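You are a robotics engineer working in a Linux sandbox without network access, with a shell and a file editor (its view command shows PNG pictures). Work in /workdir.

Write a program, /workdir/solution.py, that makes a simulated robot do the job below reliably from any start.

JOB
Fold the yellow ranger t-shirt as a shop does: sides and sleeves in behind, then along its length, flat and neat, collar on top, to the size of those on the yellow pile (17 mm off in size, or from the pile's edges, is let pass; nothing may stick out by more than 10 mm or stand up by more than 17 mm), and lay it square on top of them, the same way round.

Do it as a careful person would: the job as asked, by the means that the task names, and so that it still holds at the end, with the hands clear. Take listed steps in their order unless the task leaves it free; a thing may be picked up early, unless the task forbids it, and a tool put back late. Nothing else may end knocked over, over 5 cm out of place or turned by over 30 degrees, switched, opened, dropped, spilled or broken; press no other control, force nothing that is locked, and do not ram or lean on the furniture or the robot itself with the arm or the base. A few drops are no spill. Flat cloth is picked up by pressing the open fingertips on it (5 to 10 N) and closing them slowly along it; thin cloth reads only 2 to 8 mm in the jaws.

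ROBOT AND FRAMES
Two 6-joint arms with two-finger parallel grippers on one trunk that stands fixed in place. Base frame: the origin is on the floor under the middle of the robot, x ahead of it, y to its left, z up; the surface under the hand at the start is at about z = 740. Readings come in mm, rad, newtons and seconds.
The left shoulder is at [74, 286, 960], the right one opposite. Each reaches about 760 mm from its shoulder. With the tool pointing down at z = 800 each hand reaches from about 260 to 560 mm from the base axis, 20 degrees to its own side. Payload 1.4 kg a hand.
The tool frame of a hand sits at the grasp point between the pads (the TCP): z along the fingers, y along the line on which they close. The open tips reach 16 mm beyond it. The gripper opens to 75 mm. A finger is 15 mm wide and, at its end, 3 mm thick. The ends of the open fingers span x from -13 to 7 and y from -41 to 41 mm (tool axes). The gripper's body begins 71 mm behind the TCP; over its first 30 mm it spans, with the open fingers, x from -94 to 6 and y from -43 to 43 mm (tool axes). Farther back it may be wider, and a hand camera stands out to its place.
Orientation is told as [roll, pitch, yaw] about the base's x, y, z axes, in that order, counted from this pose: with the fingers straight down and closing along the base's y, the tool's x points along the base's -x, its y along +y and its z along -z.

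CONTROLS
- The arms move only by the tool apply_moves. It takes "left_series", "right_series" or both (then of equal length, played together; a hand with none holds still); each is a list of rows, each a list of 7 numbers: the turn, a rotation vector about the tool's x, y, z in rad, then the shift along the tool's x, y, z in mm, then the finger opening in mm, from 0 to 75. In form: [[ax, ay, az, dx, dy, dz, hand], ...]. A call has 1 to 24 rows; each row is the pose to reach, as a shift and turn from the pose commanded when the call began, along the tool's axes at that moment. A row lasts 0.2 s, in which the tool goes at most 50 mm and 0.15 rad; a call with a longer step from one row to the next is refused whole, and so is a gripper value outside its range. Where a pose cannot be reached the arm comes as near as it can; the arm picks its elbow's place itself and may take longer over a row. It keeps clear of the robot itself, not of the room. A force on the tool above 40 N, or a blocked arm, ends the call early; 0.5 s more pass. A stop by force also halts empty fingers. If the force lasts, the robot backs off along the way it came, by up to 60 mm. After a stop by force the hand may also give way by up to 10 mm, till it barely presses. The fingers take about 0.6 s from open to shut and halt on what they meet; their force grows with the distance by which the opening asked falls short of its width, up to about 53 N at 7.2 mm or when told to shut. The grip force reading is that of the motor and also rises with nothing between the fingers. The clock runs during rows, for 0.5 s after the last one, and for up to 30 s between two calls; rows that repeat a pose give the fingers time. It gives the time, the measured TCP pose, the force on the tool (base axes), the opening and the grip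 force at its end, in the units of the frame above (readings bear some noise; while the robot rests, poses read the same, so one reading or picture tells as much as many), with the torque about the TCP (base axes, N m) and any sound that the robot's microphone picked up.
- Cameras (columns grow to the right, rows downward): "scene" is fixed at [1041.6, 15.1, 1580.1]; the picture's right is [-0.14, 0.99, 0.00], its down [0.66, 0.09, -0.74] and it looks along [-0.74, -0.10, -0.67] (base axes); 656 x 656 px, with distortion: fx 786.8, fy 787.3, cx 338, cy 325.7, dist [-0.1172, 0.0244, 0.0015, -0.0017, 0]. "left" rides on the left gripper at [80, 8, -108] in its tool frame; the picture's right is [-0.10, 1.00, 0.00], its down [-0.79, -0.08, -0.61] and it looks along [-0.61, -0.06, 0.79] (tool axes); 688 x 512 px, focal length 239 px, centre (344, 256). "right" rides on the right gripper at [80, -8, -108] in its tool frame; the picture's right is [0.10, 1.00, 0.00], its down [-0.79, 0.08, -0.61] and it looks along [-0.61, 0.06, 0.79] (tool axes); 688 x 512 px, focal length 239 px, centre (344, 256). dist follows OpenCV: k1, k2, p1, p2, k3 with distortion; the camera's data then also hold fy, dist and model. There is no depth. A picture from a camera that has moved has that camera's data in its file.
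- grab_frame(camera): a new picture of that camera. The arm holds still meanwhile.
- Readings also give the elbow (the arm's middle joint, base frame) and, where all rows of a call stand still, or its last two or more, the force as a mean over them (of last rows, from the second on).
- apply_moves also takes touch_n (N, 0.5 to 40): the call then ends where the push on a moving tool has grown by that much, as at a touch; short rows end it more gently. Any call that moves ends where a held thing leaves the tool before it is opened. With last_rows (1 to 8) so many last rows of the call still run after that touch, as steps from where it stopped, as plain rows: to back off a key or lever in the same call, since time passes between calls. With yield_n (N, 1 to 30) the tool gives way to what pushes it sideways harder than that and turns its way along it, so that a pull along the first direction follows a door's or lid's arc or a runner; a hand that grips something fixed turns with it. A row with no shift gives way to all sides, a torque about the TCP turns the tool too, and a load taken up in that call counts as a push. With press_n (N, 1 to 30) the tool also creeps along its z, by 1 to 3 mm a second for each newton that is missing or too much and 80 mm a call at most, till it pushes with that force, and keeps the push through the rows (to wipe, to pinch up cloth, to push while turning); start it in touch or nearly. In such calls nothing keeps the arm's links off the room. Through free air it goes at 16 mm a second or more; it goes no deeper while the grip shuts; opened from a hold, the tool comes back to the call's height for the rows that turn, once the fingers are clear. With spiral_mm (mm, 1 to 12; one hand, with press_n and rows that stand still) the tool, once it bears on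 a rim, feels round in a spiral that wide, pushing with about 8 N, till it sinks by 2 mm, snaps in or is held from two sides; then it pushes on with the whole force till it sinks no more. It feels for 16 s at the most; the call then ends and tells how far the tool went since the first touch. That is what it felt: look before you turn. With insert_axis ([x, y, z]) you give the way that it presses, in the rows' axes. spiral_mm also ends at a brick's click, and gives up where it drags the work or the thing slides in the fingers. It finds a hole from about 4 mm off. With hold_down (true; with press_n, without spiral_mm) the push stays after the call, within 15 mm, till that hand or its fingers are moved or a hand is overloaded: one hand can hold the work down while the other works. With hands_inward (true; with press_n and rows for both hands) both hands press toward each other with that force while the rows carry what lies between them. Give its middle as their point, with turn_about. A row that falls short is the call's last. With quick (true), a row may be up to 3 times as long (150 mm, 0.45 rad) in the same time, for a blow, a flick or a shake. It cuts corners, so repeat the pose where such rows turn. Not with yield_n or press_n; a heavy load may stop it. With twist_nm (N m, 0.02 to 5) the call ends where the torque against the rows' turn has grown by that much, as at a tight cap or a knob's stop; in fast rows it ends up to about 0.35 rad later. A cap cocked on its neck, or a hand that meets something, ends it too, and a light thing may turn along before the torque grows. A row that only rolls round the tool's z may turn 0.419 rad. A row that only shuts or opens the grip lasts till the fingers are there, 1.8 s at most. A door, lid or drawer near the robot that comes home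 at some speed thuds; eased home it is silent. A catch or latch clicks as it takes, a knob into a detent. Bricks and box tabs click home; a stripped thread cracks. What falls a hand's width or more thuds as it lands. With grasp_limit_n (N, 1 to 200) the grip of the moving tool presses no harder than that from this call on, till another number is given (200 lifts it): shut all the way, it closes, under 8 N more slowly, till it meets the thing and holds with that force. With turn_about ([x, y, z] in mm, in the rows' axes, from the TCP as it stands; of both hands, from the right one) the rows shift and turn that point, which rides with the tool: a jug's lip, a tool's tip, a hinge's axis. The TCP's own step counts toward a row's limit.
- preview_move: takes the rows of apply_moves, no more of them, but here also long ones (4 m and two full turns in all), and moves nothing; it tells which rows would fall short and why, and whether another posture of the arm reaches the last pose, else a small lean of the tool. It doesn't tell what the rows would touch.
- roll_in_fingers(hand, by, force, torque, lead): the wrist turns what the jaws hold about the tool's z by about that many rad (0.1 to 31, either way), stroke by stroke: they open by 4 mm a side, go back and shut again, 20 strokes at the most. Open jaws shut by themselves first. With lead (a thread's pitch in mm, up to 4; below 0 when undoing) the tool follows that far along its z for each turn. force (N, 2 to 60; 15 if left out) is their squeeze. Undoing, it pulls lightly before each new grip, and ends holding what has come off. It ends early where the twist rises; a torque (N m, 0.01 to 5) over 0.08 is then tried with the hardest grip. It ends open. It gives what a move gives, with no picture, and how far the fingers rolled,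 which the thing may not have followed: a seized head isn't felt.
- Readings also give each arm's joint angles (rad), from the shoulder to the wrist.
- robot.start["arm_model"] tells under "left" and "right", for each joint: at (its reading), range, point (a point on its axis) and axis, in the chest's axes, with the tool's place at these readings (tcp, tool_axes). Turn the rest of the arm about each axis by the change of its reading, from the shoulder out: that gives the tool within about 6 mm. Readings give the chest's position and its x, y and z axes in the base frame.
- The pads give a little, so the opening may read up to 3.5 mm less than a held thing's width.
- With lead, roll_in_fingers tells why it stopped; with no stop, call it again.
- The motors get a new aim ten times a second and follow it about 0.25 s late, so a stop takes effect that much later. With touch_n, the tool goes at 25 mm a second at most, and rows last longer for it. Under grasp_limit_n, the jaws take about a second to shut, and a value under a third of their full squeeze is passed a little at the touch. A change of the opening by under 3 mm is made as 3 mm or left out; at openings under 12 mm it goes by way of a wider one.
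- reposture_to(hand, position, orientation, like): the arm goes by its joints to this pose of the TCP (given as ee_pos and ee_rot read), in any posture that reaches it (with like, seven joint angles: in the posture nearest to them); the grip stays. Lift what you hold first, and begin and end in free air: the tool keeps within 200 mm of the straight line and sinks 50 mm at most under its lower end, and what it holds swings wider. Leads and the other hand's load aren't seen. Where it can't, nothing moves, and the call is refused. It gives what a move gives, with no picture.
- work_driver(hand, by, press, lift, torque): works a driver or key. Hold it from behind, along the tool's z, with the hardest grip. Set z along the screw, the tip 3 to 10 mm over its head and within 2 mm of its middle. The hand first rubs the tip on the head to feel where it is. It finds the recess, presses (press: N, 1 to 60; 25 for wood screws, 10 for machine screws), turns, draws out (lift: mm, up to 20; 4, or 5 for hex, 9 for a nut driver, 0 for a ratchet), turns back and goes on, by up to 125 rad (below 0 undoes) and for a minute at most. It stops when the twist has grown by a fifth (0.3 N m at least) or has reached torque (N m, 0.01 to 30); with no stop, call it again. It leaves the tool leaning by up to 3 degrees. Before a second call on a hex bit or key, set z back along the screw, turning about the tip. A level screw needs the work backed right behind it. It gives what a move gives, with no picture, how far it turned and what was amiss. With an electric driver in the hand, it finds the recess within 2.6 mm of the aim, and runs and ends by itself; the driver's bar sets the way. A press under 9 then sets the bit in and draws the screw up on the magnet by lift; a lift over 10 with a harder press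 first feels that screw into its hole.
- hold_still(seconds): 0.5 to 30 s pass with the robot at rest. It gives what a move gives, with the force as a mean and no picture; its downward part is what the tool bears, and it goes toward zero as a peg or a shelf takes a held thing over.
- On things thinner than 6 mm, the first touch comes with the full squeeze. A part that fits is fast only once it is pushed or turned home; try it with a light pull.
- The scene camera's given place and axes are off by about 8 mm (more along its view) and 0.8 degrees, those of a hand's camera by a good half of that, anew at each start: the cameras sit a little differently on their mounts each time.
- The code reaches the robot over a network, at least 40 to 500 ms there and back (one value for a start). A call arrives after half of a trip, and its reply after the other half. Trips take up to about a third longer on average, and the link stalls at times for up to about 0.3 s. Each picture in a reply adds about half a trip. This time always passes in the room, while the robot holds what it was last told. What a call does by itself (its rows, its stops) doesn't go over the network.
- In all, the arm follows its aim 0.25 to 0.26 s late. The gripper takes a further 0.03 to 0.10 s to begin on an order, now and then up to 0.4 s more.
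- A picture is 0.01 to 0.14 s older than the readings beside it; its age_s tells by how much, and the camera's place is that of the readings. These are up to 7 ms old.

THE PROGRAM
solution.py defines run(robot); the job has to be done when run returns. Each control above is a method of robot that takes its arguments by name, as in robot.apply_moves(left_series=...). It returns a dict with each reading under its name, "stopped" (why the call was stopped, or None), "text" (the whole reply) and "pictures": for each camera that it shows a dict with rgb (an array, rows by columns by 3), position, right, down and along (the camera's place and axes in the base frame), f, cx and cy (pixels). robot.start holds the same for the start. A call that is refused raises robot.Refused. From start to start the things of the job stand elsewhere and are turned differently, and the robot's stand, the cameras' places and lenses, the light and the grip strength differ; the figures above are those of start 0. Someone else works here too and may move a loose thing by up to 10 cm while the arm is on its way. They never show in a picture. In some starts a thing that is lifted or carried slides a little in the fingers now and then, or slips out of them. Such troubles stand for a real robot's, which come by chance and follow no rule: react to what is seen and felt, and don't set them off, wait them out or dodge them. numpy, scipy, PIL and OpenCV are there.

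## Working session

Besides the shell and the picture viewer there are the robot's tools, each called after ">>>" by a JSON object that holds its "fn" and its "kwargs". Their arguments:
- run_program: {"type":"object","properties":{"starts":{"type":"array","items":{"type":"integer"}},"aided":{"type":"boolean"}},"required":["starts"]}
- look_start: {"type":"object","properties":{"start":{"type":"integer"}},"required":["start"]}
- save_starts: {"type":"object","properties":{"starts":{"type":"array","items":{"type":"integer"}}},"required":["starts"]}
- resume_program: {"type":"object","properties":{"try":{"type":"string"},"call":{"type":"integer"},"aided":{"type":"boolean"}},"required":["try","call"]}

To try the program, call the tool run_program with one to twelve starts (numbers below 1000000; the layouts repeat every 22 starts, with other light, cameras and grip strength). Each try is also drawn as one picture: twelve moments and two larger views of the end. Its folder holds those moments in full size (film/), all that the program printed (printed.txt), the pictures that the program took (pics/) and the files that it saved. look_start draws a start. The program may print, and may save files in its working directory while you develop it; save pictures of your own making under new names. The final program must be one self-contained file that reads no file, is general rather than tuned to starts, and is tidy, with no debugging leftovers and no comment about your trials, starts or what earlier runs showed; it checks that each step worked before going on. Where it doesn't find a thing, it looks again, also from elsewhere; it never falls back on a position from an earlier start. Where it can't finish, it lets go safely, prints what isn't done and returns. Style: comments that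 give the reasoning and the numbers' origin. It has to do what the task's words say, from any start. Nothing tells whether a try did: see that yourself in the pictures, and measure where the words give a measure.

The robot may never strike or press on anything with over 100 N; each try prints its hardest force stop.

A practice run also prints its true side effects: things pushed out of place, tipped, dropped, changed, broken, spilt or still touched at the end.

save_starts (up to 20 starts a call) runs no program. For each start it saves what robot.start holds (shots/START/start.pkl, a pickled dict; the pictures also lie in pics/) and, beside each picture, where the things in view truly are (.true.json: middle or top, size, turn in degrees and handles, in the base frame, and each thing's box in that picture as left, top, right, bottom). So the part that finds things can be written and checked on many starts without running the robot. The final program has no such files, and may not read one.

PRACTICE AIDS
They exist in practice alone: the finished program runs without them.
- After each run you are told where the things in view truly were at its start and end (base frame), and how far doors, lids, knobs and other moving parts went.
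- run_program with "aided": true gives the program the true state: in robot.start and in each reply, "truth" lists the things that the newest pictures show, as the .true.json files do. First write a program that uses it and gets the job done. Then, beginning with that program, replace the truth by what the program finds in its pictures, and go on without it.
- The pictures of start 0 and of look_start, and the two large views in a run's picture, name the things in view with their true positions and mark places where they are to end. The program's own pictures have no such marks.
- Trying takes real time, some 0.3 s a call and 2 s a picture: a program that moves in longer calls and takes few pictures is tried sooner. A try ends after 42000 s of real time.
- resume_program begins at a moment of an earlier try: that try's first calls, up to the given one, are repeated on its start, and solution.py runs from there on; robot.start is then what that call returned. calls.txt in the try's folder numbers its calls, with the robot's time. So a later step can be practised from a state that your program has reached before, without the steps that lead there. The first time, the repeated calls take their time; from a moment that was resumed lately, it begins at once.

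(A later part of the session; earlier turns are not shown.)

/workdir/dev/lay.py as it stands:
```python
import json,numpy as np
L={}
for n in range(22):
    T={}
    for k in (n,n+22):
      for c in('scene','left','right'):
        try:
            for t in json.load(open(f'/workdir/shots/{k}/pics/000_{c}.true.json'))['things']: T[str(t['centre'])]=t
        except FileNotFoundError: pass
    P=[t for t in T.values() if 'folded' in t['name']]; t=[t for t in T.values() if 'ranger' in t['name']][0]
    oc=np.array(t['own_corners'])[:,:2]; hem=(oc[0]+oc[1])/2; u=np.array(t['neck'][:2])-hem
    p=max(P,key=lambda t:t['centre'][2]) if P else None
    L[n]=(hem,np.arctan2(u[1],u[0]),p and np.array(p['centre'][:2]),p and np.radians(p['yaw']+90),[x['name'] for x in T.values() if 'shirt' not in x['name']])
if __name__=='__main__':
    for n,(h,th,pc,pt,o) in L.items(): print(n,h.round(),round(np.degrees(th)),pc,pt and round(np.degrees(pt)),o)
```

```bash
cd /workdir; cat src/head.py src/a_geom.py src/c_rig.py
```

```text
"""Fold a spread t-shirt as a shop does and lay it on the pile of its kind.

1. Both hand cameras find the shirt, whose known outline also calibrates the soft arms.
2. The shirt is lifted by one fold line and laid on its face: the first side is in.
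3. The other side and its sleeve are folded over the back.
4. The strip is slid round, and the shoulders are laid over onto the hem: collar on top.
5. The packet is stroked smooth, carried to the pile, laid down from its fold on and patted flat.
A pile that only one hand reaches is pushed nearer for step 5, and back afterwards.
"""
import re
from itertools import combinations, product, takewhile

import cv2
import numpy as np
from scipy import ndimage
from scipy.optimize import least_squares
from scipy.spatial import cKDTree
from scipy.spatial.transform import Rotation
from scipy.stats import theilslopes

# Lengths are mm and angles rad, in the base frame. A place on the shirt is
# (a, b): a from the hem toward the collar, b to the left of the middle line.
# With both sides in, the shirt is a "strip"; folded in half as well, a "packet".

HANDS = ('left', 'right')
SIDE = {'left': 1, 'right': -1}
UP = np.array([0, 0, 1.0])
TABLE = 743.0       # height of the fingertips on one flat shirt on the table
PILE_TOP = 802.0    # three folded shirts of 21 mm on the table
FOLDED = np.array([229.0, 189.0])   # length and width of a shirt on the pile
PRINT_AT = -27.5    # a pile shirt's print, from its middle toward the collar
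FOLD_LINE = 100     # b of the first fold: half the folded width, and 5 for the bend
HELD_AT = 147       # a packet is carried this far from its fold, just short of the hem under it

# Half the outline of the spread shirt, from the middle of the hem round to the
# back of the neck, measured in the hand cameras' pictures.
HALF_SHIRT = np.array([(0, 0), (0, 166.4), (264, 167), (248, 204), (342, 264), (399, 166),
                       (438, 66), (450, 55), (441, 39), (436, 14), (435, 0)], float)
SHIRT = np.vstack([HALF_SHIRT[1:], (HALF_SHIRT[1:-1] * [1, -1])[::-1]])

rad = np.radians


class Failed(Exception):
    """A step did not work and cannot be made good."""


class Slipped(Failed):
    """Cloth left the fingers and has been laid back, so that the step can begin anew."""


# ------------------------------------------------------------------ geometry

def unit(angle):
    return np.array([np.cos(angle), np.sin(angle)])


def perp(u):
    return np.array([-u[1], u[0]])


def bearing(u):
    return np.arctan2(u[1], u[0])


def wrap(angle):
    return (angle + np.pi) % (2 * np.pi) - np.pi


def norm(x):
    return np.linalg.norm(x, axis=-1)


def turn(vector):
    """Rotation matrix of a rotation vector."""
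    return cv2.Rodrigues(np.asarray(vector, float))[0]


def turn_vector(matrix):
    return Rotation.from_matrix(matrix).as_rotvec()


class Frame:
    """An origin and a direction in the table's plane."""

    def __init__(self, origin, angle):
        self.origin, self.angle = np.array(origin, float), float(angle)
        self.u = unit(angle)
        self.v = perp(self.u)

    def at(self, a, b):
        return self.origin + a * self.u + b * self.v

    def local(self, points):
        return (points - self.origin) @ np.array([self.u, self.v]).T

    def world(self, points):
        return self.origin + points @ np.array([self.u, self.v])

    def __repr__(self): return '(%.0f,%.0f %.1f)' % (*self.origin, np.degrees(self.angle))  #dev


def between(start, end, share):
    """The frame part of the way along the circular arc from one frame to another."""
    swing = wrap(end.angle - start.angle)
    chord = Frame((0, 0), (share - 1) * swing / 2).world(end.origin - start.origin)
    length = share * np.sinc(share * swing / 2 / np.pi) / np.sinc(swing / 2 / np.pi)
    return Frame(start.origin + length * chord, start.angle + share * swing)


# ---------------------------------------------------------------- kinematics
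# A "station" of a hand is [x, y, z, yaw, lean x, lean y]: the point between the
# fingertips, the hand's turn about the vertical, and the angle and direction in
# which the fingers point away from straight down. Stations interpolate linearly.
# The link lengths and joint ranges are those of robot.start["arm_model"].

STRAIGHT_DOWN = np.diag([-1.0, 1, -1])
TIPS = np.array([-1.0, 0, 16])          # between the fingertips, in tool axes
WRIST = np.array([-44.1, 0, -166.3])    # where the last two axes meet, in tool axes
BASE = {hand: np.array([60.0, 300 * SIDE[hand]]) for hand in HANDS}   # first axes
BEAM_EDGE = np.array([165.0, 845])      # x and z of the trunk's upper front edge
UPPER_ARM, FOREARM, WRIST_LINK, SHOULDER_OUT, SHOULDER_Z = 264.0, 252.2, 74.0, 20.0, 960.0


def pose_of(k):
    R = turn([k[5], -k[4], 0]) @ turn([0, 0, k[3]]) @ STRAIGHT_DOWN
    return k[:3] - R @ TIPS, R


def station_of(p, R, yaw_near=0.0):
    z = R[:, 2]
    across = max(norm(z[:2]), 1e-9)
    lean = z[:2] / across * np.arctan2(across, -z[2])
    yaw = bearing((turn([lean[1], -lean[0], 0]).T @ R @ STRAIGHT_DOWN)[:, 0])
    return np.r_[p + R @ TIPS, yaw_near + wrap(yaw - yaw_near), lean]


def moved(k, xy=(0, 0), z=0.0):
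    return k + np.r_[xy, z, 0, 0, 0]


def posture(hand, p, R):
    """Elbow-up solution: the arm's stretch, its joint angles, their axes and points on these."""
    wrist, z = p + R @ WRIST, R[:, 2]
    azimuth = bearing(wrist[:2] - BASE[hand])
    out, across = np.r_[unit(azimuth), 0], np.r_[perp(unit(azimuth)), 0]
    link = z - (z @ across) * across
    link /= norm(link)
    shoulder = np.r_[BASE[hand], SHOULDER_Z] + SHOULDER_OUT * out
    pitch_point = wrist - WRIST_LINK * link
    span = pitch_point - shoulder
    stretch = norm(span)
    at_shoulder = np.arccos(np.clip((UPPER_ARM**2 + stretch**2 - FOREARM**2) / (2 * UPPER_ARM * stretch), -1, 1))
    at_elbow = np.arccos(np.clip((UPPER_ARM**2 + FOREARM**2 - stretch**2) / (2 * UPPER_ARM * FOREARM), -1, 1))
    q2 = np.arctan2(span @ out, span[2]) - at_shoulder
    q3 = np.pi - at_elbow + 0.24        # the forearm is cranked by 0.24 rad
    q4 = np.arctan2(link @ out, link[2]) % (2 * np.pi) - q2 - q3
    swing = np.cross(across, link)
    q6 = np.arctan2(np.cross(swing, R[:, 0]) @ z, swing @ R[:, 0])
    elbow = shoulder + UPPER_ARM * (np.sin(q2) * out + np.cos(q2) * UP)
    return (stretch, np.array([azimuth, q2, q3, q4, np.arcsin(z @ across), q6]),
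            np.array([UP, across, across, across, swing, z]),
            np.array([shoulder - SHOULDER_OUT * out, shoulder, elbow, pitch_point, wrist, wrist]))


def displaced(p, R, axes, points, error):
    """The tool's pose when the joints stand off their readings by small offsets.

    The readings are trimmed so that a hand that points straight down in front of its
    shoulder is where it reads: a fixed shift cancels the wrist's offsets there."""
    spin = axes * error[:6, None]
    trim = error[13:16] - error[3:6] @ TRIMMED[3:]
    return p + np.cross(spin, p - points).sum(0) + trim, turn(spin.sum(0)) @ R


def tool_travel(p, R):
    """How the tool of the left arm moves with each joint, in mm a rad."""
    axes, points = posture('left', p, R)[2:]
    return np.cross(axes, p - points)


TRIMMED = tool_travel(np.array([400.0, 300, 780]), STRAIGHT_DOWN)


# -------------------------------------------------------------------- motion

class Hand:
    """One arm: its latest readings, its errors, and the station it was last sent to."""

    def __init__(self, name, start):
        self.name, self.side, self.error = name, SIDE[name], NO_ERROR
        self.read(start)
        p, R = self.reading
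        place, axes = camera_pose(start['pictures'][name])
        self.mount = (R.T @ (place - p), R.T @ axes)
        self.key, self.opening = station_of(p, R), 75.0

    def read(self, reply):
        self.reading = (np.array(reply[self.name + '_ee_pos'], float),
                        Rotation.from_euler('xyz', reply[self.name + '_ee_rot']).as_matrix() @ STRAIGHT_DOWN)
        self.gap = reply[self.name + '_finger_gap']

    def true_pose(self, p, R):
        return displaced(p, R, *posture(self.name, p, R)[2:], self.error)

    def command(self, k):
        """The pose to ask for, so that the hand truly gets to the station."""
        p, R = pose_of(k)
        return displaced(p, R, *posture(self.name, p, R)[2:], -self.error)

    def recalibrate(self, error):
        asked = self.command(self.key)
        self.error = error
        self.key = station_of(*self.true_pose(*asked), self.key[3])

    def where(self):
        return station_of(*self.true_pose(*self.reading), self.key[3])

    def joints(self, k):
        """The joint readings at a station, as the robot counts them."""
        q = posture(self.name, *self.command(k))[1]
        return [-self.side * q[0], q[1], 0.0, q[2], q[3], np.pi / 2 + self.side * q[4], -self.side * q[5]]

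    def slack(self, k):
        """How far a station is inside the arm's limits, about in rad; negative if outside."""
        stretch, q, _, _ = posture(self.name, *self.command(k))
        return min((502 - stretch) / 200, q[1] + 1.4, 2.95 - q[2], 1.48 - abs(q[3]), 1.98 - abs(q[5]))

    def clearance(self, k):
        """How far the camera and the wrist stay from the beam that carries the arms, on slack's scale."""
        p, R = self.command(k)
        return min(norm(np.maximum((p + R @ point)[[0, 2]] - BEAM_EDGE, 0)) - radius
                   for point, radius in ((self.mount[0], 32), (WRIST, 58))) / 200

    def ease(self, stations):
        return min(min(self.slack(k), self.clearance(k)) for k in stations)

    def first_in_reach(self, stations):
        tried = []
        for k in stations:
            tried.append((self.slack(k), k))
            if tried[-1][0] >= 0:
                break
        return max(tried, key=lambda t: t[0])[1]

    def outward(self, xy):
        return unit(bearing(xy - BASE[self.name]))

    def station(self, xy, z, yaw, lean=(0, 0), level=False):
        """The station with the least extra lean, outward or inward, that brings it into reach.

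        With level, the hand leans only about its closing line, so that both tips
        stay at one height, as a pinch needs."""
        out = self.outward(np.array(xy))
        if level:
            out = unit(yaw) * np.sign(unit(yaw) @ out)
        return self.first_in_reach(np.r_[xy, z, yaw, lean + extra * out]
                                   for extra in sorted(np.arange(-0.6, 0.8 if level else 1.1, 0.04), key=abs))

    def within_reach(self, k):
        return self.station(k[:2], k[2], k[3], k[4:])


class Rig:
    """Both arms, moved from station to station."""

    def __init__(self, robot):
        self.robot = robot
        self.left, self.right = self.hands = [Hand(name, robot.start) for name in HANDS]
        self.slips = 0
        self.reply = robot.start  #dev

    def other(self, hand):
        return self.left if hand is self.right else self.right

    def take_in(self, reply):
        for hand in self.hands:
            hand.read(reply)
        self.reply = reply  #dev
        return reply

    def jump(self, hand, k):
        """Go by the joints through free air, or straight if the robot finds no such way."""
        if hand.slack(k) < -0.1:
            D.say('UNREACHABLE', hand.name, k.round(2), hand.slack(k))  #dev
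            raise Failed('the %s hand cannot reach its place' % hand.name)
        p, R = hand.command(k)
        try:
            # The hand's errors hold only for the posture that they were measured in.
            reply = self.take_in(self.robot.reposture_to(
                hand=hand.name, position=p.tolist(), like=[float(q) for q in hand.joints(k)],
                orientation=Rotation.from_matrix(R @ STRAIGHT_DOWN).as_euler('xyz').tolist()))
            hand.key = k.copy()
            if reply['stopped'] and norm((hand.where() - k)[:3]) > 30:
                hand.key = hand.where()
                raise Failed('the %s arm was stopped on its way' % hand.name)
            D.note(self, [hand])  #dev
            if norm(np.array(self.reply[hand.name + '_joint angles']) - hand.joints(k)) > 0.3: D.say('POSTURE', self.reply[hand.name + '_joint angles'], np.round(hand.joints(k), 2))  #dev
        except self.robot.Refused:
            D.say('REFUSED jump', hand.name, k.round(2), hand.slack(k))  #dev
            self.go({hand: [k]})

    def bring(self, stations):
        """Bring both hands to their stations after a look, the looking hand first, as it is in the other's way."""
        for hand in self.right, self.left:
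            self.jump(hand, stations[hand])

    def play(self, rows, stop_at_slip=False, **options):
        """Run rows of (station, opening) for each hand; False if they were cut short."""
        if stop_at_slip: rows = D.slip(self, rows)  #dev
        count = len(next(iter(rows.values())))
        for first in range(0, count, 24):
            series = {}
            for hand, path in rows.items():
                p0, R0 = hand.command(hand.key)
                poses = [(*hand.command(k), opening) for k, opening in path[first:first + 24]]
                series[hand.name + '_series'] = [
                    [*turn_vector(R0.T @ R).tolist(), *(R0.T @ (p - p0)).tolist(), float(opening)]
                    for p, R, opening in poses]
                if min(hand.slack(k) for k, _ in path[first:first + 24:2]) < -0.04: D.bad(hand, path)  #dev
            reply = self.take_in(self.robot.apply_moves(**series, **options))
            if 'press_n' in options and not hasattr(D, 'seen'): D.seen = 1; open('reply.txt', 'w').write(reply['text'])  #dev
            row = re.search(r'row (\d+)', reply['stopped'] or '')
            last = min(count, first + (int(row.group(1)) if row else 24)) - 1
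            for hand, path in rows.items():
                hand.key, hand.opening = path[last][0].copy(), path[last][1]
            D.note(self, rows)  #dev
            astray = [hand for hand in rows if reply['stopped'] or (
                hand.name + ' hand out of reach' in reply['text'] and norm((hand.where() - hand.key)[:3]) > 15)]
            for hand in astray:
                hand.key = hand.where()
            if stop_at_slip and not self.holding():
                return False
            # Cloth that only settles in the jaws is also reported as lost, so then the move goes on.
            if reply['stopped'] and ('left the tool' not in reply['stopped'] or options):
                return False
            if reply['stopped'] or (astray and last < count - 1):
                return self.go({hand: [k for k, _ in path[last + (not reply['stopped']):]] for hand, path in rows.items()},
                               opening={hand: path[-1][1] for hand, path in rows.items()},
                               stop_at_slip=stop_at_slip, **options)
        return True

    def go(self, ways, speed=150, opening=None, dwell=0, **options):
        """Move through each hand's list of stations, all hands in step."""
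        ways = {hand: np.array([hand.key, *way]) for hand, way in ways.items()}
        need = 1e-3
        for way in ways.values():
            poses = [pose_of(k) for k in way]
            # A row lasts 0.2 s and may go 50 mm and 0.15 rad; a margin is kept.
            need = np.maximum(need, [max(norm(q - p) / min(0.2 * speed, 40), norm(turn_vector(R.T @ S)) / 0.12)
                                     for (p, R), (q, S) in zip(poses, poses[1:])])
        marks = np.r_[0, np.cumsum(need)]
        times = np.r_[np.linspace(0, marks[-1], int(np.ceil(marks[-1])) + 1)[1:], [marks[-1]] * dwell]
        rows = {}
        for hand, way in ways.items():
            width = hand.opening if opening is None else opening[hand] if isinstance(opening, dict) else opening
            rows[hand] = [(np.array([np.interp(t, marks, x) for x in way.T]), width) for t in times]
        return self.play(rows, **options)

    def holding(self):
        """Whether both hands hold cloth: a single layer reads about 1.6 mm, empty jaws 0."""
        return min(hand.gap for hand in self.hands) > 0.8

    def carry(self, ways, **options):
        """Move cloth with both hands. If one loses it, they go back the way they came, and False is given."""
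        ways = {hand: np.array([hand.key, *way]) for hand, way in ways.items()}
        self.go({hand: way[1:] for hand, way in ways.items()}, stop_at_slip=True, **options)
        if self.holding():
            return True
        self.slips += 1
        D.say('SLIP', *[hand.gap for hand in self.hands])  #dev
        passed = max(1, np.argmin(sum(norm((way - hand.key)[:, :3]) for hand, way in ways.items())))
        self.go({hand: way[:passed][::-1] for hand, way in ways.items()}, speed=120)
        return False

    def drop_pinches(self):
        """Open both hands where they stand, and lift them off the cloth."""
        self.play({hand: [(hand.key, 40)] * 2 for hand in self.hands})
        self.go({hand: [hand.within_reach(moved(hand.key, z=70))] for hand in self.hands})

    def park(self, hand):
        """High up and to its own side, out of the other hand's way and view."""
        k = hand.station((300, 430 * hand.side), 1010, rad(-30 * hand.side))
        if norm((hand.key - k)[:3]) > 40:
            self.jump(hand, k)

    def view(self, hand):
        reply = self.robot.grab_frame(camera=hand.name)
        D.keep(self, hand, reply)  #dev
        return View(hand, reply['pictures'][hand.name])

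    def look(self, hand, xy, yaw, distance=440, z=TABLE):
        """A picture of a place from as nearly straight above as the arm reaches."""
        self.park(self.other(hand))
        # The middle of the part of the picture that the fingers leave free.
        sight = np.array([-np.sin(rad(11)), 0, np.cos(rad(11))])

        def aimed(tilt):
            k = np.r_[0, 0, 0, yaw, tilt * hand.outward(xy) - rad(11) * unit(yaw)]
            p, R = pose_of(k)
            k[:3] = np.r_[xy, z] - distance * R @ sight - R @ hand.mount[0] - p
            return k

        self.jump(hand, hand.first_in_reach(map(aimed, sorted(np.arange(-0.4, 1.0, 0.04), key=abs))))
        if hand.opening < 75:
            self.play({hand: [(hand.key, 75.0)] * 2})
        return self.view(hand)

    def pinch(self, grips, opening, anchor=np.zeros(2), press=7, step=0):
        """Press the open tips on the cloth at the stations, from above, and gather the cloth between them.

        The finger on the side of anchor stays where it is while the other comes to it.
        With a step, that finger stands so many mm higher than the other, on thick cloth.
        Two hands pinch together only as mirror images, as they share the push's axis."""
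        self.go({hand: [moved(k, z=30), moved(k, z=12)] for hand, k in grips.items()}, opening=opening)
        # Most of what the joints' friction leaves over is taken out on the last stretch.
        low = {}
        for hand, k in grips.items():
            miss = np.clip((hand.key - hand.where())[:3], -10, 10)
            low[hand] = moved(k, 0.8 * miss[:2], 3 + 0.5 * miss[2])
        self.go({hand: [k] for hand, k in low.items()})
        # A leaning hand skids along its lean as the soft joints give, so it pushes against that.
        axes = {hand: np.r_[-0.7 * k[4:], -1] for hand, k in low.items()}
        axis = np.mean([hand.command(k)[1].T @ axes[hand] for hand, k in low.items()], 0)
        push = dict(press_n=press, insert_axis=(axis / norm(axis)).tolist())
        self.play({hand: [(k, opening)] * 3 for hand, k in low.items()}, **push)
        # Steps of some mm close slowly; under 12 mm the gripper can only be shut outright.
        widths = [*np.linspace(opening, 13, round((opening - 13) / (5 if step else 7)) + 1)[1:], 0, 0]

        def closing(k, i, width):
            # Over a step, the hand rolls so that both tips stay down as they near each other.
            # The tiny shuffle keeps the tool moving, so that the push is kept up.
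            roll = np.arctan2(step, max(width, 16)) - np.arctan2(step, opening)
            return k + np.r_[anchor * (opening - width) / 2 + 0.7 * (i % 2 == 0) * unit(k[3]), 0, 0, anchor * roll], width

        D.zs = [round(hand.where()[2]) for hand in grips]  #dev
        pressed = self.play({hand: [closing(k, i, width) for i, width in enumerate(widths)] for hand, k in low.items()}, **push)
        D.zs += [round(hand.where()[2]) for hand in grips]  #dev
        if not pressed or max(hand.gap for hand in grips) > 12:
            self.play({hand: [(hand.key, 0)] * 2 for hand in grips})
        # The push has sunk the commanded pose by some 30 mm, the arm being soft.
        self.go({hand: [moved(hand.key, -36 * axis[:2], 36) if pressed else moved(hand.key, z=8)]
                 for hand, axis in axes.items()})
        for hand, axis in axes.items():
            if pressed:
                hand.key[:3] += (hand.key[2] - hand.where()[2] - 4) * axis
            D.say('PINCH', hand.name, 'op', opening, 'gap', hand.gap)  #dev

    def touch_down(self, stations, load, opening, depth=22):
        """Sink past the expected touch, then ease back to load mm beyond it; gives that height."""
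        self.go({hand: [moved(k, z=10)] for hand, k in stations.items()}, opening=opening)
        self.go({hand: [moved(k, z=-depth)] for hand, k in stations.items()}, speed=45)
        heights = {hand: hand.where()[2] - load for hand in stations}
        self.go({hand: [moved(k, z=heights[hand] - k[2])] for hand, k in stations.items()})
        return heights

    def release(self, hands, away, sweep, opening=28):
        """Let pinched cloth go so that its standing ridge falls over toward away.

        The finger on that side opens while the other stays; then that one strokes the ridge over."""
        rows = {}
        for hand in hands:
            side = pose_of(hand.key)[1][:, 1]
            side = side * np.sign(side[:2] @ away)
            side[2] = max(side[2], 0)
            opened = hand.within_reach(moved(hand.key, side[:2] * opening / 2, side[2] * opening / 2))
            rows[hand] = [((hand.key + opened) / 2, opening / 2), (opened, opening)]
        self.play(rows)
        self.go({hand: [hand.station(hand.key[:2] + away * sweep * share, hand.key[2] + rise, hand.key[3], hand.key[4:])
                        for share, rise in ((0.5, 5), (1, 10), (1, 40), (0.5, 80))] for hand in hands}, speed=130)
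```

```bash
cd /workdir; cat src/dev.py dev/fake.py dev/ed.py; cat /tmp/c2.py
```

```text
import os, pickle, time, sys, traceback
class Dev:
    def __init__(s):
        s.log=open('log.txt','w'); s.t0=time.time(); s.pics=[]; s.t=0; s.truth=None; s.pile=None; s.P={}
        m=re.search(r'start(\d+)',os.getcwd()); s.start=int(m.group(1)) if m else -1
    def say(s,*a): print('%5.1f w%4d'%(s.t,time.time()-s.t0),*a,file=s.log,flush=True)
    def who(s):
        n=[]; f=sys._getframe(2)
        while f and len(n)<2:
            if f.f_code.co_name not in('play','go','view','note','keep','<listcomp>','look'): n.append(f.f_code.co_name)
            f=f.f_back
        return '/'.join(n[::-1])
    def note(s,rig,hs):
        r=rig.reply; s.t=r['t']; f=lambda a:','.join('%d'%x for x in np.round(a))
        s.say(s.who(),'|',' | '.join('%s %s e %s F %s g %.1f'%(h.name[0],f(h.where()[:3]),f((h.where()-h.key)[:3]),f(r[h.name+'_wrist_force']),h.gap) for h in hs),(r['stopped'] or '')[:70],[l[:110] for l in r['text'].split('\n') if 'short' in l or 'sound' in l] or '')
    def keep(s,rig,hand,r,name=None,cam=None):
        cam=cam or hand.name; p=dict(r['pictures'][cam]); name=name or s.who().split('/')[-1]
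        p['raw']={k:v for k,v in p.items() if k!='rgb'}; p['error']=hand.error.copy(); p['mount']=hand.mount; p['truth']=r.get('truth'); p['key']=hand.key.copy()
        if cam!='scene':
            v=View.__new__(View); v.hand=hand; v.focal=p['f']; c,A=camera_pose(p); R=A@hand.mount[1].T; v.tool=(c-R@hand.mount[0],R); v.joints=posture(hand.name,*v.tool)[2:]
            c,A,f=v.camera(); p.update(position=c,right=A[:,0],down=A[:,1],along=A[:,2],f=f)
        s.pics.append((name,cam,p)); pickle.dump(s.pics,open('pics.pkl','wb'))
        for t in r.get('truth') or []:
            if 'ranger' in t['name']: s.truth=t
            if 'folded' in t['name'] and t['centre'][2]>785: s.pile=t
            if 'folded' in t['name']: s.P[int((t['centre'][2]-740)//21)]=t
    def shot(s,rig,name,*cams):
        for c in cams: s.keep(rig,rig.left if c=='left' else rig.right,rig.robot.grab_frame(camera=c),name,c)
        s.tell(name)
    def extra(s,rig,name):
        if VARS.get('SH'): s.shot(rig,name,'scene','left','right')
    def name(s,name):
        if name=='H': s.piles('home')
        s.pics[-1]=(name,)+s.pics[-1][1:]; pickle.dump(s.pics,open('pics.pkl','wb')); s.tell(name)
    def tell(s,name):
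        t=s.truth; f=lambda a:str(np.array(a).astype(int).tolist()).replace(' ','')
        if t: s.say('TRUE',name,'top',t['top_z'],'c',f(t['centre']),'own',f(t['own_corners']),'neck',f(t['neck']),'hd',s.heading(t),'sides',f(s.sides(t)),'cor',f(np.array(t['corners'])[:,:2]),'pile',s.pile and (f(s.pile['centre']),s.pile['yaw']+90))
    def sides(s,t):
        c=np.array(t['corners'])[:,:2]; c=np.roll(c,-int(np.argmin(c.sum(1))),0); return norm(np.roll(c,-1,0)-c)
    def heading(s,t):
        c=np.array(t['corners'])[:,:2]; e=np.roll(c,-1,0)-c; return round(np.degrees(np.angle(((e[:,0]+1j*e[:,1])**4).sum())/4),1)
    def bad(s,hand,path):
        k=min((k for k,_ in path),key=hand.slack); st,q,_,_=posture(hand.name,*hand.command(k)); v=[(502-st)/200,q[1]+1.4,2.95-q[2],1.48-abs(q[3]),1.98-abs(q[5])]
        s.say('PATH slack',hand.name[0],round(min(v),2),'s2346'[int(np.argmin(v))],k[:3].round(),np.degrees(k[3:]).round())
    def rear(s,rig,Q=None,plan=None):
        if s.truth is None: s.pile={'centre':[0,0],'yaw':0}; return plan
        t=s.truth; h=np.array(t['own_corners'])[:2,:2]; f=Frame((h.mean(0)+np.array(t['neck'][:2]))/2,bearing(h[0]-h[1]))
        if Q is not None: s.q=f.local(Q)
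        return f.world(s.q)
    K=0.35
    def true_pile(s): return Frame(Frame(s.pile['centre'][:2],rad(s.pile['yaw']+90)).at(-111,0),rad(s.pile['yaw']+90))
    def true_packet(s,near):
        c=np.array(s.truth['corners'])[:,:2]; h=rad(s.heading(s.truth)); h=near+wrap(4*(h-near))/4; f=Frame((0,0),h); q=f.local(c); a=np.sort(q[:,0]); b=np.sort(q[:,1])
        return Frame(f.at(a[:2].mean(),b.mean()),h),a[2:].mean()-a[:2].mean(),b[2:].mean()-b[:2].mean()
    def piles(s,name):
        if len(s.P)<3: return
        f=Frame(s.P[0]['centre'][:2],rad(s.P[0]['yaw']+90)); s.say('PILE',name,f,*[(*f.local(np.array(s.P[i]['centre'][:2])).round().astype(int).tolist(),int(s.P[i]['yaw']-s.P[0]['yaw'])) for i in(1,2)])
    def rel(s):
        if s.truth is None: return
        N=s.true_pile(); t,l,w=s.true_packet(N.angle); s.say('REL nose',N.local(t.origin).round(),'neck',N.local(np.array(s.truth['neck'][:2])).round(),'turn',round(np.degrees(t.angle-N.angle),1),'size',round(l),round(w),'top',s.truth['top_z'])
    def placed(s,job,name):
        pile=job.pile; hand=job.rig.right; job.rig.look(hand,pile.middle.origin,pile.angle+rad(75),370,PILE_TOP+14)
        s.pics[-1][2].update(pile=dict(pile.__dict__,middle=pile.middle.origin),packet=dict(job.packet.__dict__,middle=0)); s.name(name); s.rel()
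        job.rig.go({hand:[hand.within_reach(moved(hand.key,-75*hand.outward(hand.key[:2])))]}); job.rig.view(hand); s.pics[-1]=(name+'2',)+s.pics[-1][1:]; pickle.dump(s.pics,open('pics.pkl','wb'))
    def patch(s,robot):
        if robot.start['t']>5: robot.start['pictures']=pickle.load(open('/workdir/shots/0/start.pkl','rb'))['pictures']
    def begin(s,robot,job):
        s.V=s.start//22; old,s.first=s.resume(robot); s.job=old or job; return s.job
    def skip(s,step):
        n=step.__name__
        if s.first and n!=s.first: return True
        s.first=None
        if n in STEPS: s.save(s.job,n)
    def slip(s,rig,rows):
        v=VARS.get('X'); v=v and v[s.V%len(v)]
        f=sys._getframe(1); names=[]
        while f: names.append(f.f_code.co_name); f=f.f_back
        if not v or rig.slips or v[0] not in names: return rows
        s.say('FORCED SLIP',v); out={}
        for h,p in rows.items():
            p=p[:max(2,int(len(p)*v[2]))]; k=p[-1][0]; out[h]=p+[(k,w if h.name[0]==v[1] else 0) for w in (25,25,25,25,0,0,0,0)]
        return out
    def pick(s,*a): return a[s.V%len(a)]
    def save(s,job,step):
        F=lambda f:(type(f).__name__,{k:v for k,v in f.__dict__.items() if k!='middle'}); d={k:(('F',)+F(v) if isinstance(v,Frame) else ('H',v.name) if isinstance(v,Hand) else ('V',v)) for k,v in job.__dict__.items() if k not in('rig','views','first_views')}
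        pickle.dump((d,[dict(h.__dict__) for h in job.rig.hands],s.t),open('state_%s.pkl'%step,'wb')); s.say('STATE',step)
    def resume(s,robot):
        t0=robot.start['t']
        if t0<5: return None,None
        import glob
        f=[f for f in sorted(glob.glob('/workdir/runs/*_start%d/state_*.pkl'%s.start)) if abs(pickle.load(open(f,'rb'))[2]-t0)<0.06][0]; s.say('RESUMED',f); s.t=t0
        d,hs,t=pickle.load(open(f,'rb')); job=Job.__new__(Job); rig=job.rig=Rig.__new__(Rig); rig.robot=robot; rig.reply=robot.start; rig.hands=[]; rig.slips=0
        for x in hs: h=Hand.__new__(Hand); h.__dict__=x; rig.hands.append(h)
        rig.left,rig.right=rig.hands; job.views=job.first_views=[]; s.V=int(re.search(r'(\d+)_start',os.getcwd()).group(1))-BASE_RUN
        for k,v in d.items():
            if v[0]=='F': C=globals()[v[1]]; x=C.__new__(C); x.__dict__=v[2]; x.middle=Frame(x.at(getattr(x,'length',0)/2,0),x.angle)
            else: x=getattr(rig,v[1]) if v[0]=='H' else v[1]
            setattr(job,k,x)
        step=f.split('state_')[1][:-4]
        return job,step
    def var(s,name,default):
        v=VARS.get(name); v=default if v is None else v[s.V%len(v)]
        if name in VARS and name not in('STOP','Y','U'): s.say('VAR',name,v)
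        return v
VARS={}; BASE_RUN=0; STEPS=['turn_over','see_it_flat','fold_second_side','swing_round','fold_in_half','smooth_out','bring_pile_near','lay_on_pile','pat_flat','put_pile_back']
D=Dev()
import sys,pickle,json,os,inspect,numpy as np,cv2,time
sys.path.insert(0,'/workdir/dev')
from lay import L
from scipy.spatial.transform import Rotation
# dry run: an ideal arm, cloth drawn where the program expects it
class Fake:
    class Refused(Exception): pass
    def __init__(s,M,n):
        s.M=M; s.start=pickle.load(open(f'/workdir/shots/{n}/start.pkl','rb')); s.lay=L[n]; s.r=dict(s.start); s.R0=M['STRAIGHT_DOWN']
        s.P={h:(np.array(s.r[h+'_ee_pos']),Rotation.from_euler('xyz',s.r[h+'_ee_rot']).as_matrix()@s.R0) for h in('left','right')}; s.mount={}
        for h,(p,R) in s.P.items(): c,A=M['camera_pose'](s.start['pictures'][h]); s.mount[h]=(R.T@(c-p),R.T@A)
    def out(s):
        for h,(p,R) in s.P.items(): s.r[h+'_ee_pos']=(p+[0,0,max(0,743-(p+R@s.M['TIPS'])[2])]).tolist(); s.r[h+'_ee_rot']=Rotation.from_matrix(R@s.R0).as_euler('xyz').tolist()
        return dict(s.r)
    def reposture_to(s,hand,position,orientation,like): s.P[hand]=(np.array(position),Rotation.from_euler('xyz',orientation).as_matrix()@s.R0); s.r['t']+=1.5; s.r[hand+'_joint angles']=like; return s.out()
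    def apply_moves(s,**kw):
        for h in('left','right'):
            rows=kw.get(h+'_series')
            if rows:
                a=np.array([[0]*7]+rows); assert len(rows)<=24; T=s.M['turn']
                assert np.linalg.norm(np.diff(a[:,3:6],axis=0),axis=1).max()<=50,'step'
                w=max(np.linalg.norm(s.M['turn_vector'](T(x[:3]).T@T(y[:3]))) for x,y in zip(a,a[1:])); assert w<=0.15,('turn',w)
                p,R=s.P[h]; s.P[h]=(p+R@a[-1,3:6],R@T(a[-1,:3])); n=len(rows); s.r[h+'_finger_gap']=max(6,rows[-1][6])
                if 'insert_axis' in kw and n==3: s.P[h]=(s.P[h][0]+30*R@kw['insert_axis'],s.P[h][1])
        s.r['t']+=n*.2+.8; return s.out()
    def hold_still(s,seconds): return s.out()
    def grab_frame(s,camera):
        M=s.M; F=M['Frame']
        if camera=='scene': return {'pictures':{'scene':s.start['pictures']['scene']}}
        st=inspect.stack(); names=[f.function for f in st]; job=[f.frame.f_locals['self'] for f in st if type(f.frame.f_locals.get('self')).__name__=='Job'][0]
        p,R=s.P[camera]; c=p+R@s.mount[camera][0]; A=R@s.mount[camera][1]
        v,u=np.mgrid[:512:2,:688:2]; ray=np.stack([(u-344)/239,(v-256)/239,np.ones(u.shape)],-1)@A.T; im=np.full((256,344,3),(150,140,130),np.uint8)
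        def draw(poly,z,col):
            xy=c[:2]+ray[...,:2]*((z-c[2])/np.minimum(ray[...,2],-1e-3))[...,None]; m=np.zeros((2400,2400),np.uint8); cv2.fillPoly(m,[np.round(poly+1200).astype(np.int32)],1)
            im[cv2.remap(m,(xy[...,0]+1200).astype(np.float32),(xy[...,1]+1200).astype(np.float32),cv2.INTER_NEAREST)>0]=col
        box=lambda a0,a1,w:np.array([(a0,w),(a1,w),(a1,-w),(a0,-w)],float); Y=(170,130,40); S=M['SHIRT']; placed=getattr(job,'placed',False)
        if 'fold_second_side' in names or 'measure_turned' in names: sh=job.shirt.world(np.c_[S[:,0],np.maximum(S[:,1]*job.side,-96)*job.side])
        elif 'fold_in_half' in names and 'view' in names and s.r['left_finger_gap']<7: sh=job.shirt.world(box(112,332,94))
        elif 'swing_round' in names or 'fold_in_half' in names: sh=job.shirt.world(box(0,432,94))
        elif job.pile_top>810: sh=None; placed=True
        elif 'smooth_out' in names or 'lay_on_pile' in names or 'bring_pile_near' in names: sh=job.shirt.world(box(0,215,94))
        else: sh=F(s.lay[0],s.lay[1]).world(S)
        if not placed: draw(sh,743,Y)
        pile=F(s.lay[2],s.lay[3]) if s.lay[2] is not None else F((512,-476),0)
        if 'push_pile' in names: l=st[names.index('push_pile')].frame.f_locals; s.pile=M['between'](l['start'],l['end'],l['shares'][-1])
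        pile=getattr(s,'pile',pile)
        for z in (750,765,780,792): draw(pile.world(box(-113,102,90)),z,Y)
        draw(pile.world(box(-60,0,40)),802,(50,110,45))
        return {'pictures':{camera:dict(rgb=cv2.resize(im,(688,512)),position=c,right=A[:,0],down=A[:,1],along=A[:,2],f=239.,cx=344.5,cy=256.5)}}
if __name__=='__main__':
    for n in sys.argv[1:]:
        d=f'/tmp/dry_start{n}'; os.makedirs(d,exist_ok=True); os.chdir(d); M={}; exec(open('/workdir/solution.py').read(),M)
        M['pickle']=type('P',(),{'dump':staticmethod(lambda *a:0)}); f=Fake(M,int(n)%22); M['run'](f)
        print('--',n,'t',round(f.r['t']),[l.strip()[:3]+l.strip()[11:].replace('PATH slack','') for l in open('log.txt') if 'PATH' in l or 'UNR' in l or 'Error' in l or 'Failed' in l])
class Ed:
    def __init__(e,p): e.p='/workdir/src/'+p; e.s=open(e.p).read()
    def rep(e,a,b):
        assert e.s.count(a)==1,(e.s.count(a),a); e.s=e.s.replace(a,b)
    def cut(e,a,b,new=''):
        i=e.s.index(a); j=e.s.index(b,i) if b else len(e.s); e.s=e.s[:i]+new+e.s[j:]
    def save(e): open(e.p,'w').write(e.s)
import glob,re,pickle,numpy as np
from numpy import array
R=[]
for d in sorted(glob.glob('/workdir/runs/04[567]_start*')+glob.glob('/workdir/runs/05[67]_start*')):
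    try: T=open(d+'/log.txt').read(); i=T.index('after S'); P=pickle.load(open(d+'/pics.pkl','rb'))
    except: continue
    t=[t for t in P[0][2]['truth'] if 'ranger' in t['name']][0]; h=np.array(t['own_corners'])[:2,:2]; o=h.mean(0); u=np.array(t['neck'][:2])-o; u/=np.linalg.norm(u); v=np.array([-u[1],u[0]])
    m=re.search(r' side (-?1) (.*)',T); side=int(m[1]); G=eval(m[2]); c=re.search(r'first \[ *(\d+)\. +(\d+)\.\] .* OUT (\d+)',T[i:]); L=T[:i].split('\n'); pin={}; L=[l for l in L if '|' in l or 'PINCH' in l]
    for k,s in enumerate(L):
        mm=re.search(r'PINCH (\w+) op (\d+) gap (\S+)',s)
        if mm:
            q=[np.array(eval(re.search(r'\| [lr] (\S+) e',L[k-j])[1]))[:2]-o for j in(3,2)]; pin[mm[1][0]]=(q[0]@v*side,q[1]@v*side,q[1]@u,float(mm[3]),int(mm[2]))
    he,co=('r','l')[::side]; rel=[l for l in L if 'lay_face_down' in l and '|' in l]
    R.append((side,int(c[1]),'%s L%2d s%2d crease %s %s out %2s | hem b %3d>%3d a%3d g%.1f op%d %s | col b %3d>%3d a%3d g%.1f op%d %s'%(d[-13:],int(d[-4:])%22,side,c[1],c[2],c[3],*pin[he],G[0][1].astype(int),*pin[co],G[1][1].astype(int))))
for r in sorted(R): print(r[2])
```

```bash
cd /workdir; timeout 500 python3 /tmp/c2.py; cat dev/lay.py | head -30
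```

```text
045_start5682 L 6 s-1 crease 89 86 out 10 | hem b  99>102 a 40 g3.1 op46 [  2 -20  -1] | col b  94> 92 a385 g4.3 op46 [ 2 12  0]
056_start6587 L 9 s-1 crease 89 78 out 14 | hem b 100>101 a 45 g3.4 op46 [-16  -4   1] | col b  93> 87 a411 g4.4 op46 [-16  27  -8]
057_start6603 L 3 s-1 crease 91 83 out  8 | hem b 101>102 a 44 g3.5 op46 [ -8 -16   2] | col b 100> 96 a405 g3.8 op46 [-8 24 -3]
057_start6722 L12 s-1 crease 92 82 out  9 | hem b  99>101 a 40 g3.4 op46 [ -4 -16   1] | col b  98> 88 a405 g2.9 op46 [-4 36 -2]
057_start6628 L 6 s-1 crease 93 87 out  9 | hem b  99>102 a 40 g3.7 op46 [  2 -20  -1] | col b  98> 98 a402 g4.1 op46 [ 2 16  0]
045_start5737 L17 s-1 crease 94 77 out  9 | hem b  99>102 a 45 g3.9 op46 [ -4 -12   1] | col b  95> 91 a392 g3.5 op46 [-4 24 -2]
046_start5864 L12 s-1 crease 94 83 out  9 | hem b  98> 98 a 41 g3.6 op46 [ -4 -16   1] | col b  97> 90 a390 g3.8 op46 [-4 32 -2]
046_start6005 L21 s-1 crease 94 84 out 15 | hem b  99>102 a 62 g3.6 op46 [  3 -20  -1] | col b  96> 90 a388 g3.2 op46 [ 3 24  1]
057_start6683 L17 s-1 crease 94 86 out 24 | hem b 103>104 a 44 g3.4 op46 [ -4 -12   1] | col b 100> 95 a407 g3.8 op46 [-4 28 -2]
045_start5679 L 3 s-1 crease 95 83 out 11 | hem b 101>104 a 42 g3.6 op46 [ -8 -16   2] | col b 103> 99 a386 g4.0 op46 [-8 20 -3]
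045_start5707 L 9 s-1 crease 95 89 out 12 | hem b  99>101 a 45 g3.7 op46 [-16  -4   1] | col b  96> 93 a390 g4.4 op46 [-16  23  -7]
046_start5813 L 5 s-1 crease 95 84 out 10 | hem b  99>103 a 41 g3.7 op46 [-12 -16   3] | col b 100> 95 a384 g3.1 op46 [-12  16  -3]
045_start5708 L10 s-1 crease 98 82 out  8 | hem b  96>100 a 45 g3.7 op46 [-10  20  -3] | col b  91> 88 a391 g3.9 op46 [-10  28  -5]
057_start6654 L10 s-1 crease 98 77 out 10 | hem b 100>108 a 46 g3.9 op46 [-10  24  -4] | col b  91> 87 a411 g3.4 op46 [-10  35  -6]
057_start6775 L21 s-1 crease 98 80 out 17 | hem b 100>102 a 62 g4.1 op46 [  3 -20  -1] | col b  94> 88 a409 g3.6 op46 [ 3 28  2]
046_start5959 L19 s-1 crease 102 77 out 28 | hem b 104>105 a 45 g4.2 op46 [-5  8 -1] | col b  98> 94 a367 g3.8 op46 [-5 32 -3]
056_start6289 L19 s-1 crease 103 88 out  5 | hem b 107>111 a 47 g3.9 op46 [-5  8 -1] | col b  97> 91 a406 g3.9 op46 [-5 40 -3]
045_start5714 L16 s 1 crease 59 71 out 44 | hem b 105>109 a 66 g4.7 op49 [40 12 10] | col b  98> 95 a390 g4.7 op46 [10 20  4]
057_start6814 L16 s 1 crease 73 75 out  9 | hem b  99>103 a 67 g3.4 op49 [40 12 10] | col b  96> 93 a411 g4.2 op46 [10 24  4]
056_start6490 L 0 s 1 crease 75 82 out 20 | hem b  99>100 a 69 g3.8 op46 [  6 -20  -2] | col b 104> 96 a415 g4.6 op46 [ 6 36  4]
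056_start6400 L20 s 1 crease 81 76 out 14 | hem b  94> 94 a 39 g3.4 op46 [26 -7 -3] | col b  87> 77 a400 g4.9 op46 [26 36 17]
047_start6026 L20 s 1 crease 82 78 out 12 | hem b  94> 95 a 38 g3.7 op46 [25 -7 -3] | col b  88> 81 a381 g4.1 op46 [25 33 15]
056_start6312 L20 s 1 crease 82 83 out 13 | hem b  93> 94 a 37 g3.0 op46 [26 -7 -3] | col b  89> 81 a398 g4.0 op46 [26 36 17]
047_start6021 L15 s 1 crease 83 85 out 11 | hem b  98>100 a 69 g4.0 op46 [  3 -20  -1] | col b  96> 90 a371 g3.4 op46 [ 3 32  1]
057_start6862 L20 s 1 crease 83 84 out  9 | hem b  94> 95 a 39 g4.0 op46 [26 -7 -3] | col b  90> 81 a399 g4.0 op46 [26 36 17]
046_start5742 L 0 s 1 crease 84 86 out 10 | hem b  99>100 a 68 g3.1 op46 [  6 -20  -2] | col b 106> 97 a394 g4.8 op46 [ 6 32  3]
046_start5933 L15 s 1 crease 84 85 out 15 | hem b  99>100 a 72 g4.4 op46 [  3 -20  -1] | col b  97> 90 a374 g3.5 op46 [ 3 32  2]
056_start6461 L15 s 1 crease 85 88 out 18 | hem b  98>100 a 71 g4.1 op46 [  3 -20  -1] | col b  95> 87 a407 g3.9 op46 [ 3 40  2]
045_start5702 L 4 s 1 crease 86 87 out 11 | hem b 101>104 a 51 g2.9 op46 [  1 -20   0] | col b  98> 92 a389 g4.9 op46 [ 1 28  1]
047_start6019 L13 s 1 crease 86 85 out  8 | hem b 100>103 a 42 g3.7 op46 [11  0  0] | col b  98> 94 a388 g3.9 op46 [11 24  5]
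046_start5982 L20 s 1 crease 87 90 out 12 | hem b  94> 95 a 37 g4.8 op46 [25 -7 -3] | col b  90> 80 a378 g3.8 op46 [25 33 15]
047_start6058 L 8 s 1 crease 87 81 out 10 | hem b  99>103 a 45 g3.8 op46 [7 0 0] | col b  94> 90 a412 g3.4 op46 [ 7 28  4]
056_start6371 L13 s 1 crease 87 89 out  7 | hem b 100>100 a 44 g4.0 op46 [11  0  0] | col b  97> 93 a410 g3.2 op46 [11 27  5]
045_start5728 L 8 s 1 crease 88 83 out  9 | hem b 100>104 a 45 g3.8 op46 [7 0 0] | col b  95> 92 a390 g5.0 op46 [ 7 24  3]
045_start5733 L13 s 1 crease 88 83 out 10 | hem b  99>102 a 44 g3.8 op46 [11  0  0] | col b  95> 92 a387 g4.2 op46 [11 24  5]
046_start5765 L 1 s 1 crease 89 86 out 15 | hem b  96>100 a 43 g4.3 op46 [12  0  0] | col b  96> 85 a395 g3.2 op46 [12 31  7]
047_start6029 L 1 s 1 crease 89 88 out 11 | hem b  95> 98 a 45 g4.0 op46 [12  0  0] | col b  94> 86 a410 g4.0 op46 [12 35  7]
047_start6063 L13 s 1 crease 89 88 out  9 | hem b 100>103 a 45 g3.7 op46 [11  0  0] | col b  97> 93 a407 g4.1 op46 [11 27  5]
047_start6064 L14 s 1 crease 89 84 out  6 | hem b 103>108 a 45 g3.8 op46 [11 16  3] | col b  93> 88 a415 g4.2 op46 [11 35  7]
057_start6746 L14 s 1 crease 89 85 out  9 | hem b 103>106 a 46 g3.8 op46 [11 16  3] | col b  95> 90 a412 g4.0 op46 [11 35  7]
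056_start6513 L 1 s 1 crease 90 88 out  8 | hem b 100>102 a 43 g3.6 op46 [12  0  0] | col b  97> 89 a411 g4.2 op46 [12 35  7]
047_start6061 L11 s 1 crease 91 86 out  9 | hem b  98>100 a 43 g3.6 op46 [16  8  2] | col b  94> 90 a412 g3.8 op46 [16 31  9]
045_start5678 L 2 s 1 crease 92 86 out  9 | hem b 100>102 a 52 g3.8 op46 [ -6 -20   2] | col b  97> 92 a389 g5.0 op46 [-6 20 -2]
045_start5738 L18 s 1 crease 92 85 out 11 | hem b  98>100 a 42 g3.8 op46 [ 16 -15  -4] | col b  94> 91 a387 g4.3 op46 [16 12  3]
046_start5887 L13 s 1 crease 92 84 out  8 | hem b 100>102 a 43 g3.6 op46 [11  0  0] | col b  97> 94 a389 g3.9 op46 [11 24  5]
047_start6030 L 2 s 1 crease 92 90 out  8 | hem b 102>104 a 51 g4.0 op46 [ -6 -20   2] | col b  99> 95 a407 g4.4 op46 [-6 24 -2]
047_start6046 L18 s 1 crease 92 90 out  9 | hem b  96> 97 a 39 g3.8 op46 [ 17 -15  -5] | col b  96> 94 a399 g4.2 op46 [17 15  5]
056_start6145 L 7 s 1 crease 92 89 out 11 | hem b  98>100 a 44 g3.6 op46 [15  0  0] | col b  96> 87 a407 g3.8 op46 [15 39 10]
056_start6479 L11 s 1 crease 92 80 out 33 | hem b  98>100 a 45 g3.8 op46 [15  8  2] | col b  91> 85 a413 g3.8 op46 [15 31  8]
056_start6574 L18 s 1 crease 92 87 out 15 | hem b  97> 98 a 42 g3.8 op46 [ 17 -15  -5] | col b  98> 96 a402 g4.3 op46 [17 15  5]
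045_start5687 L11 s 1 crease 93 89 out 11 | hem b  98>100 a 44 g2.7 op46 [16  8  2] | col b  96> 92 a392 g3.8 op46 [16 27  8]
056_start6343 L 7 s 1 crease 93 89 out 15 | hem b  98>100 a 43 g3.4 op46 [15  0  0] | col b  98> 86 a408 g4.3 op46 [15 39 10]
057_start6778 L 2 s 1 crease 93 87 out 11 | hem b 101>104 a 51 g4.0 op46 [ -6 -20   2] | col b  98> 92 a406 g5.0 op46 [-6 24 -2]
046_start5788 L 2 s 1 crease 94 84 out  9 | hem b 100>102 a 50 g3.8 op46 [ -6 -20   2] | col b  96> 93 a387 g4.1 op46 [-6 20 -2]
046_start5837 L 7 s 1 crease 94 91 out 12 | hem b  98>101 a 44 g3.8 op46 [15  0  0] | col b  96> 88 a374 g3.1 op46 [15 31  8]
057_start6820 L 0 s 1 crease 94 85 out  9 | hem b 100>101 a 62 g3.6 op46 [  5 -20  -2] | col b  97> 88 a408 g4.0 op46 [ 5 36  3]
046_start5910 L14 s 1 crease 95 90 out 18 | hem b 104>108 a 45 g3.9 op46 [11 16  3] | col b  98> 94 a394 g4.2 op46 [11 31  6]
047_start6041 L13 s 1 crease 95 92 out  8 | hem b 101>102 a 42 g3.7 op46 [11  0  0] | col b  97> 94 a411 g3.4 op46 [11 27  5]
047_start6013 L 7 s 1 crease 96 92 out 12 | hem b  98> 99 a 40 g3.6 op46 [15  0  0] | col b  96> 90 a371 g4.3 op46 [15 31  8]
import json,numpy as np
L={}
for n in range(22):
    T={}
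    for k in (n,n+22):
      for c in('scene','left','right'):
        try:
            for t in json.load(open(f'/workdir/shots/{k}/pics/000_{c}.true.json'))['things']: T[str(t['centre'])]=t
        except FileNotFoundError: pass
    P=[t for t in T.values() if 'folded' in t['name']]; t=[t for t in T.values() if 'ranger' in t['name']][0]
    oc=np.array(t['own_corners'])[:,:2]; hem=(oc[0]+oc[1])/2; u=np.array(t['neck'][:2])-hem
    p=max(P,key=lambda t:t['centre'][2]) if P else None
    L[n]=(hem,np.arctan2(u[1],u[0]),p and np.array(p['centre'][:2]),p and np.radians(p['yaw']+90),[x['name'] for x in T.values() if 'shirt' not in x['name']])
if __name__=='__main__':
    for n,(h,th,pc,pt,o) in L.items(): print(n,h.round(),round(np.degrees(th)),pc,pt and round(np.degrees(pt)),o)
```

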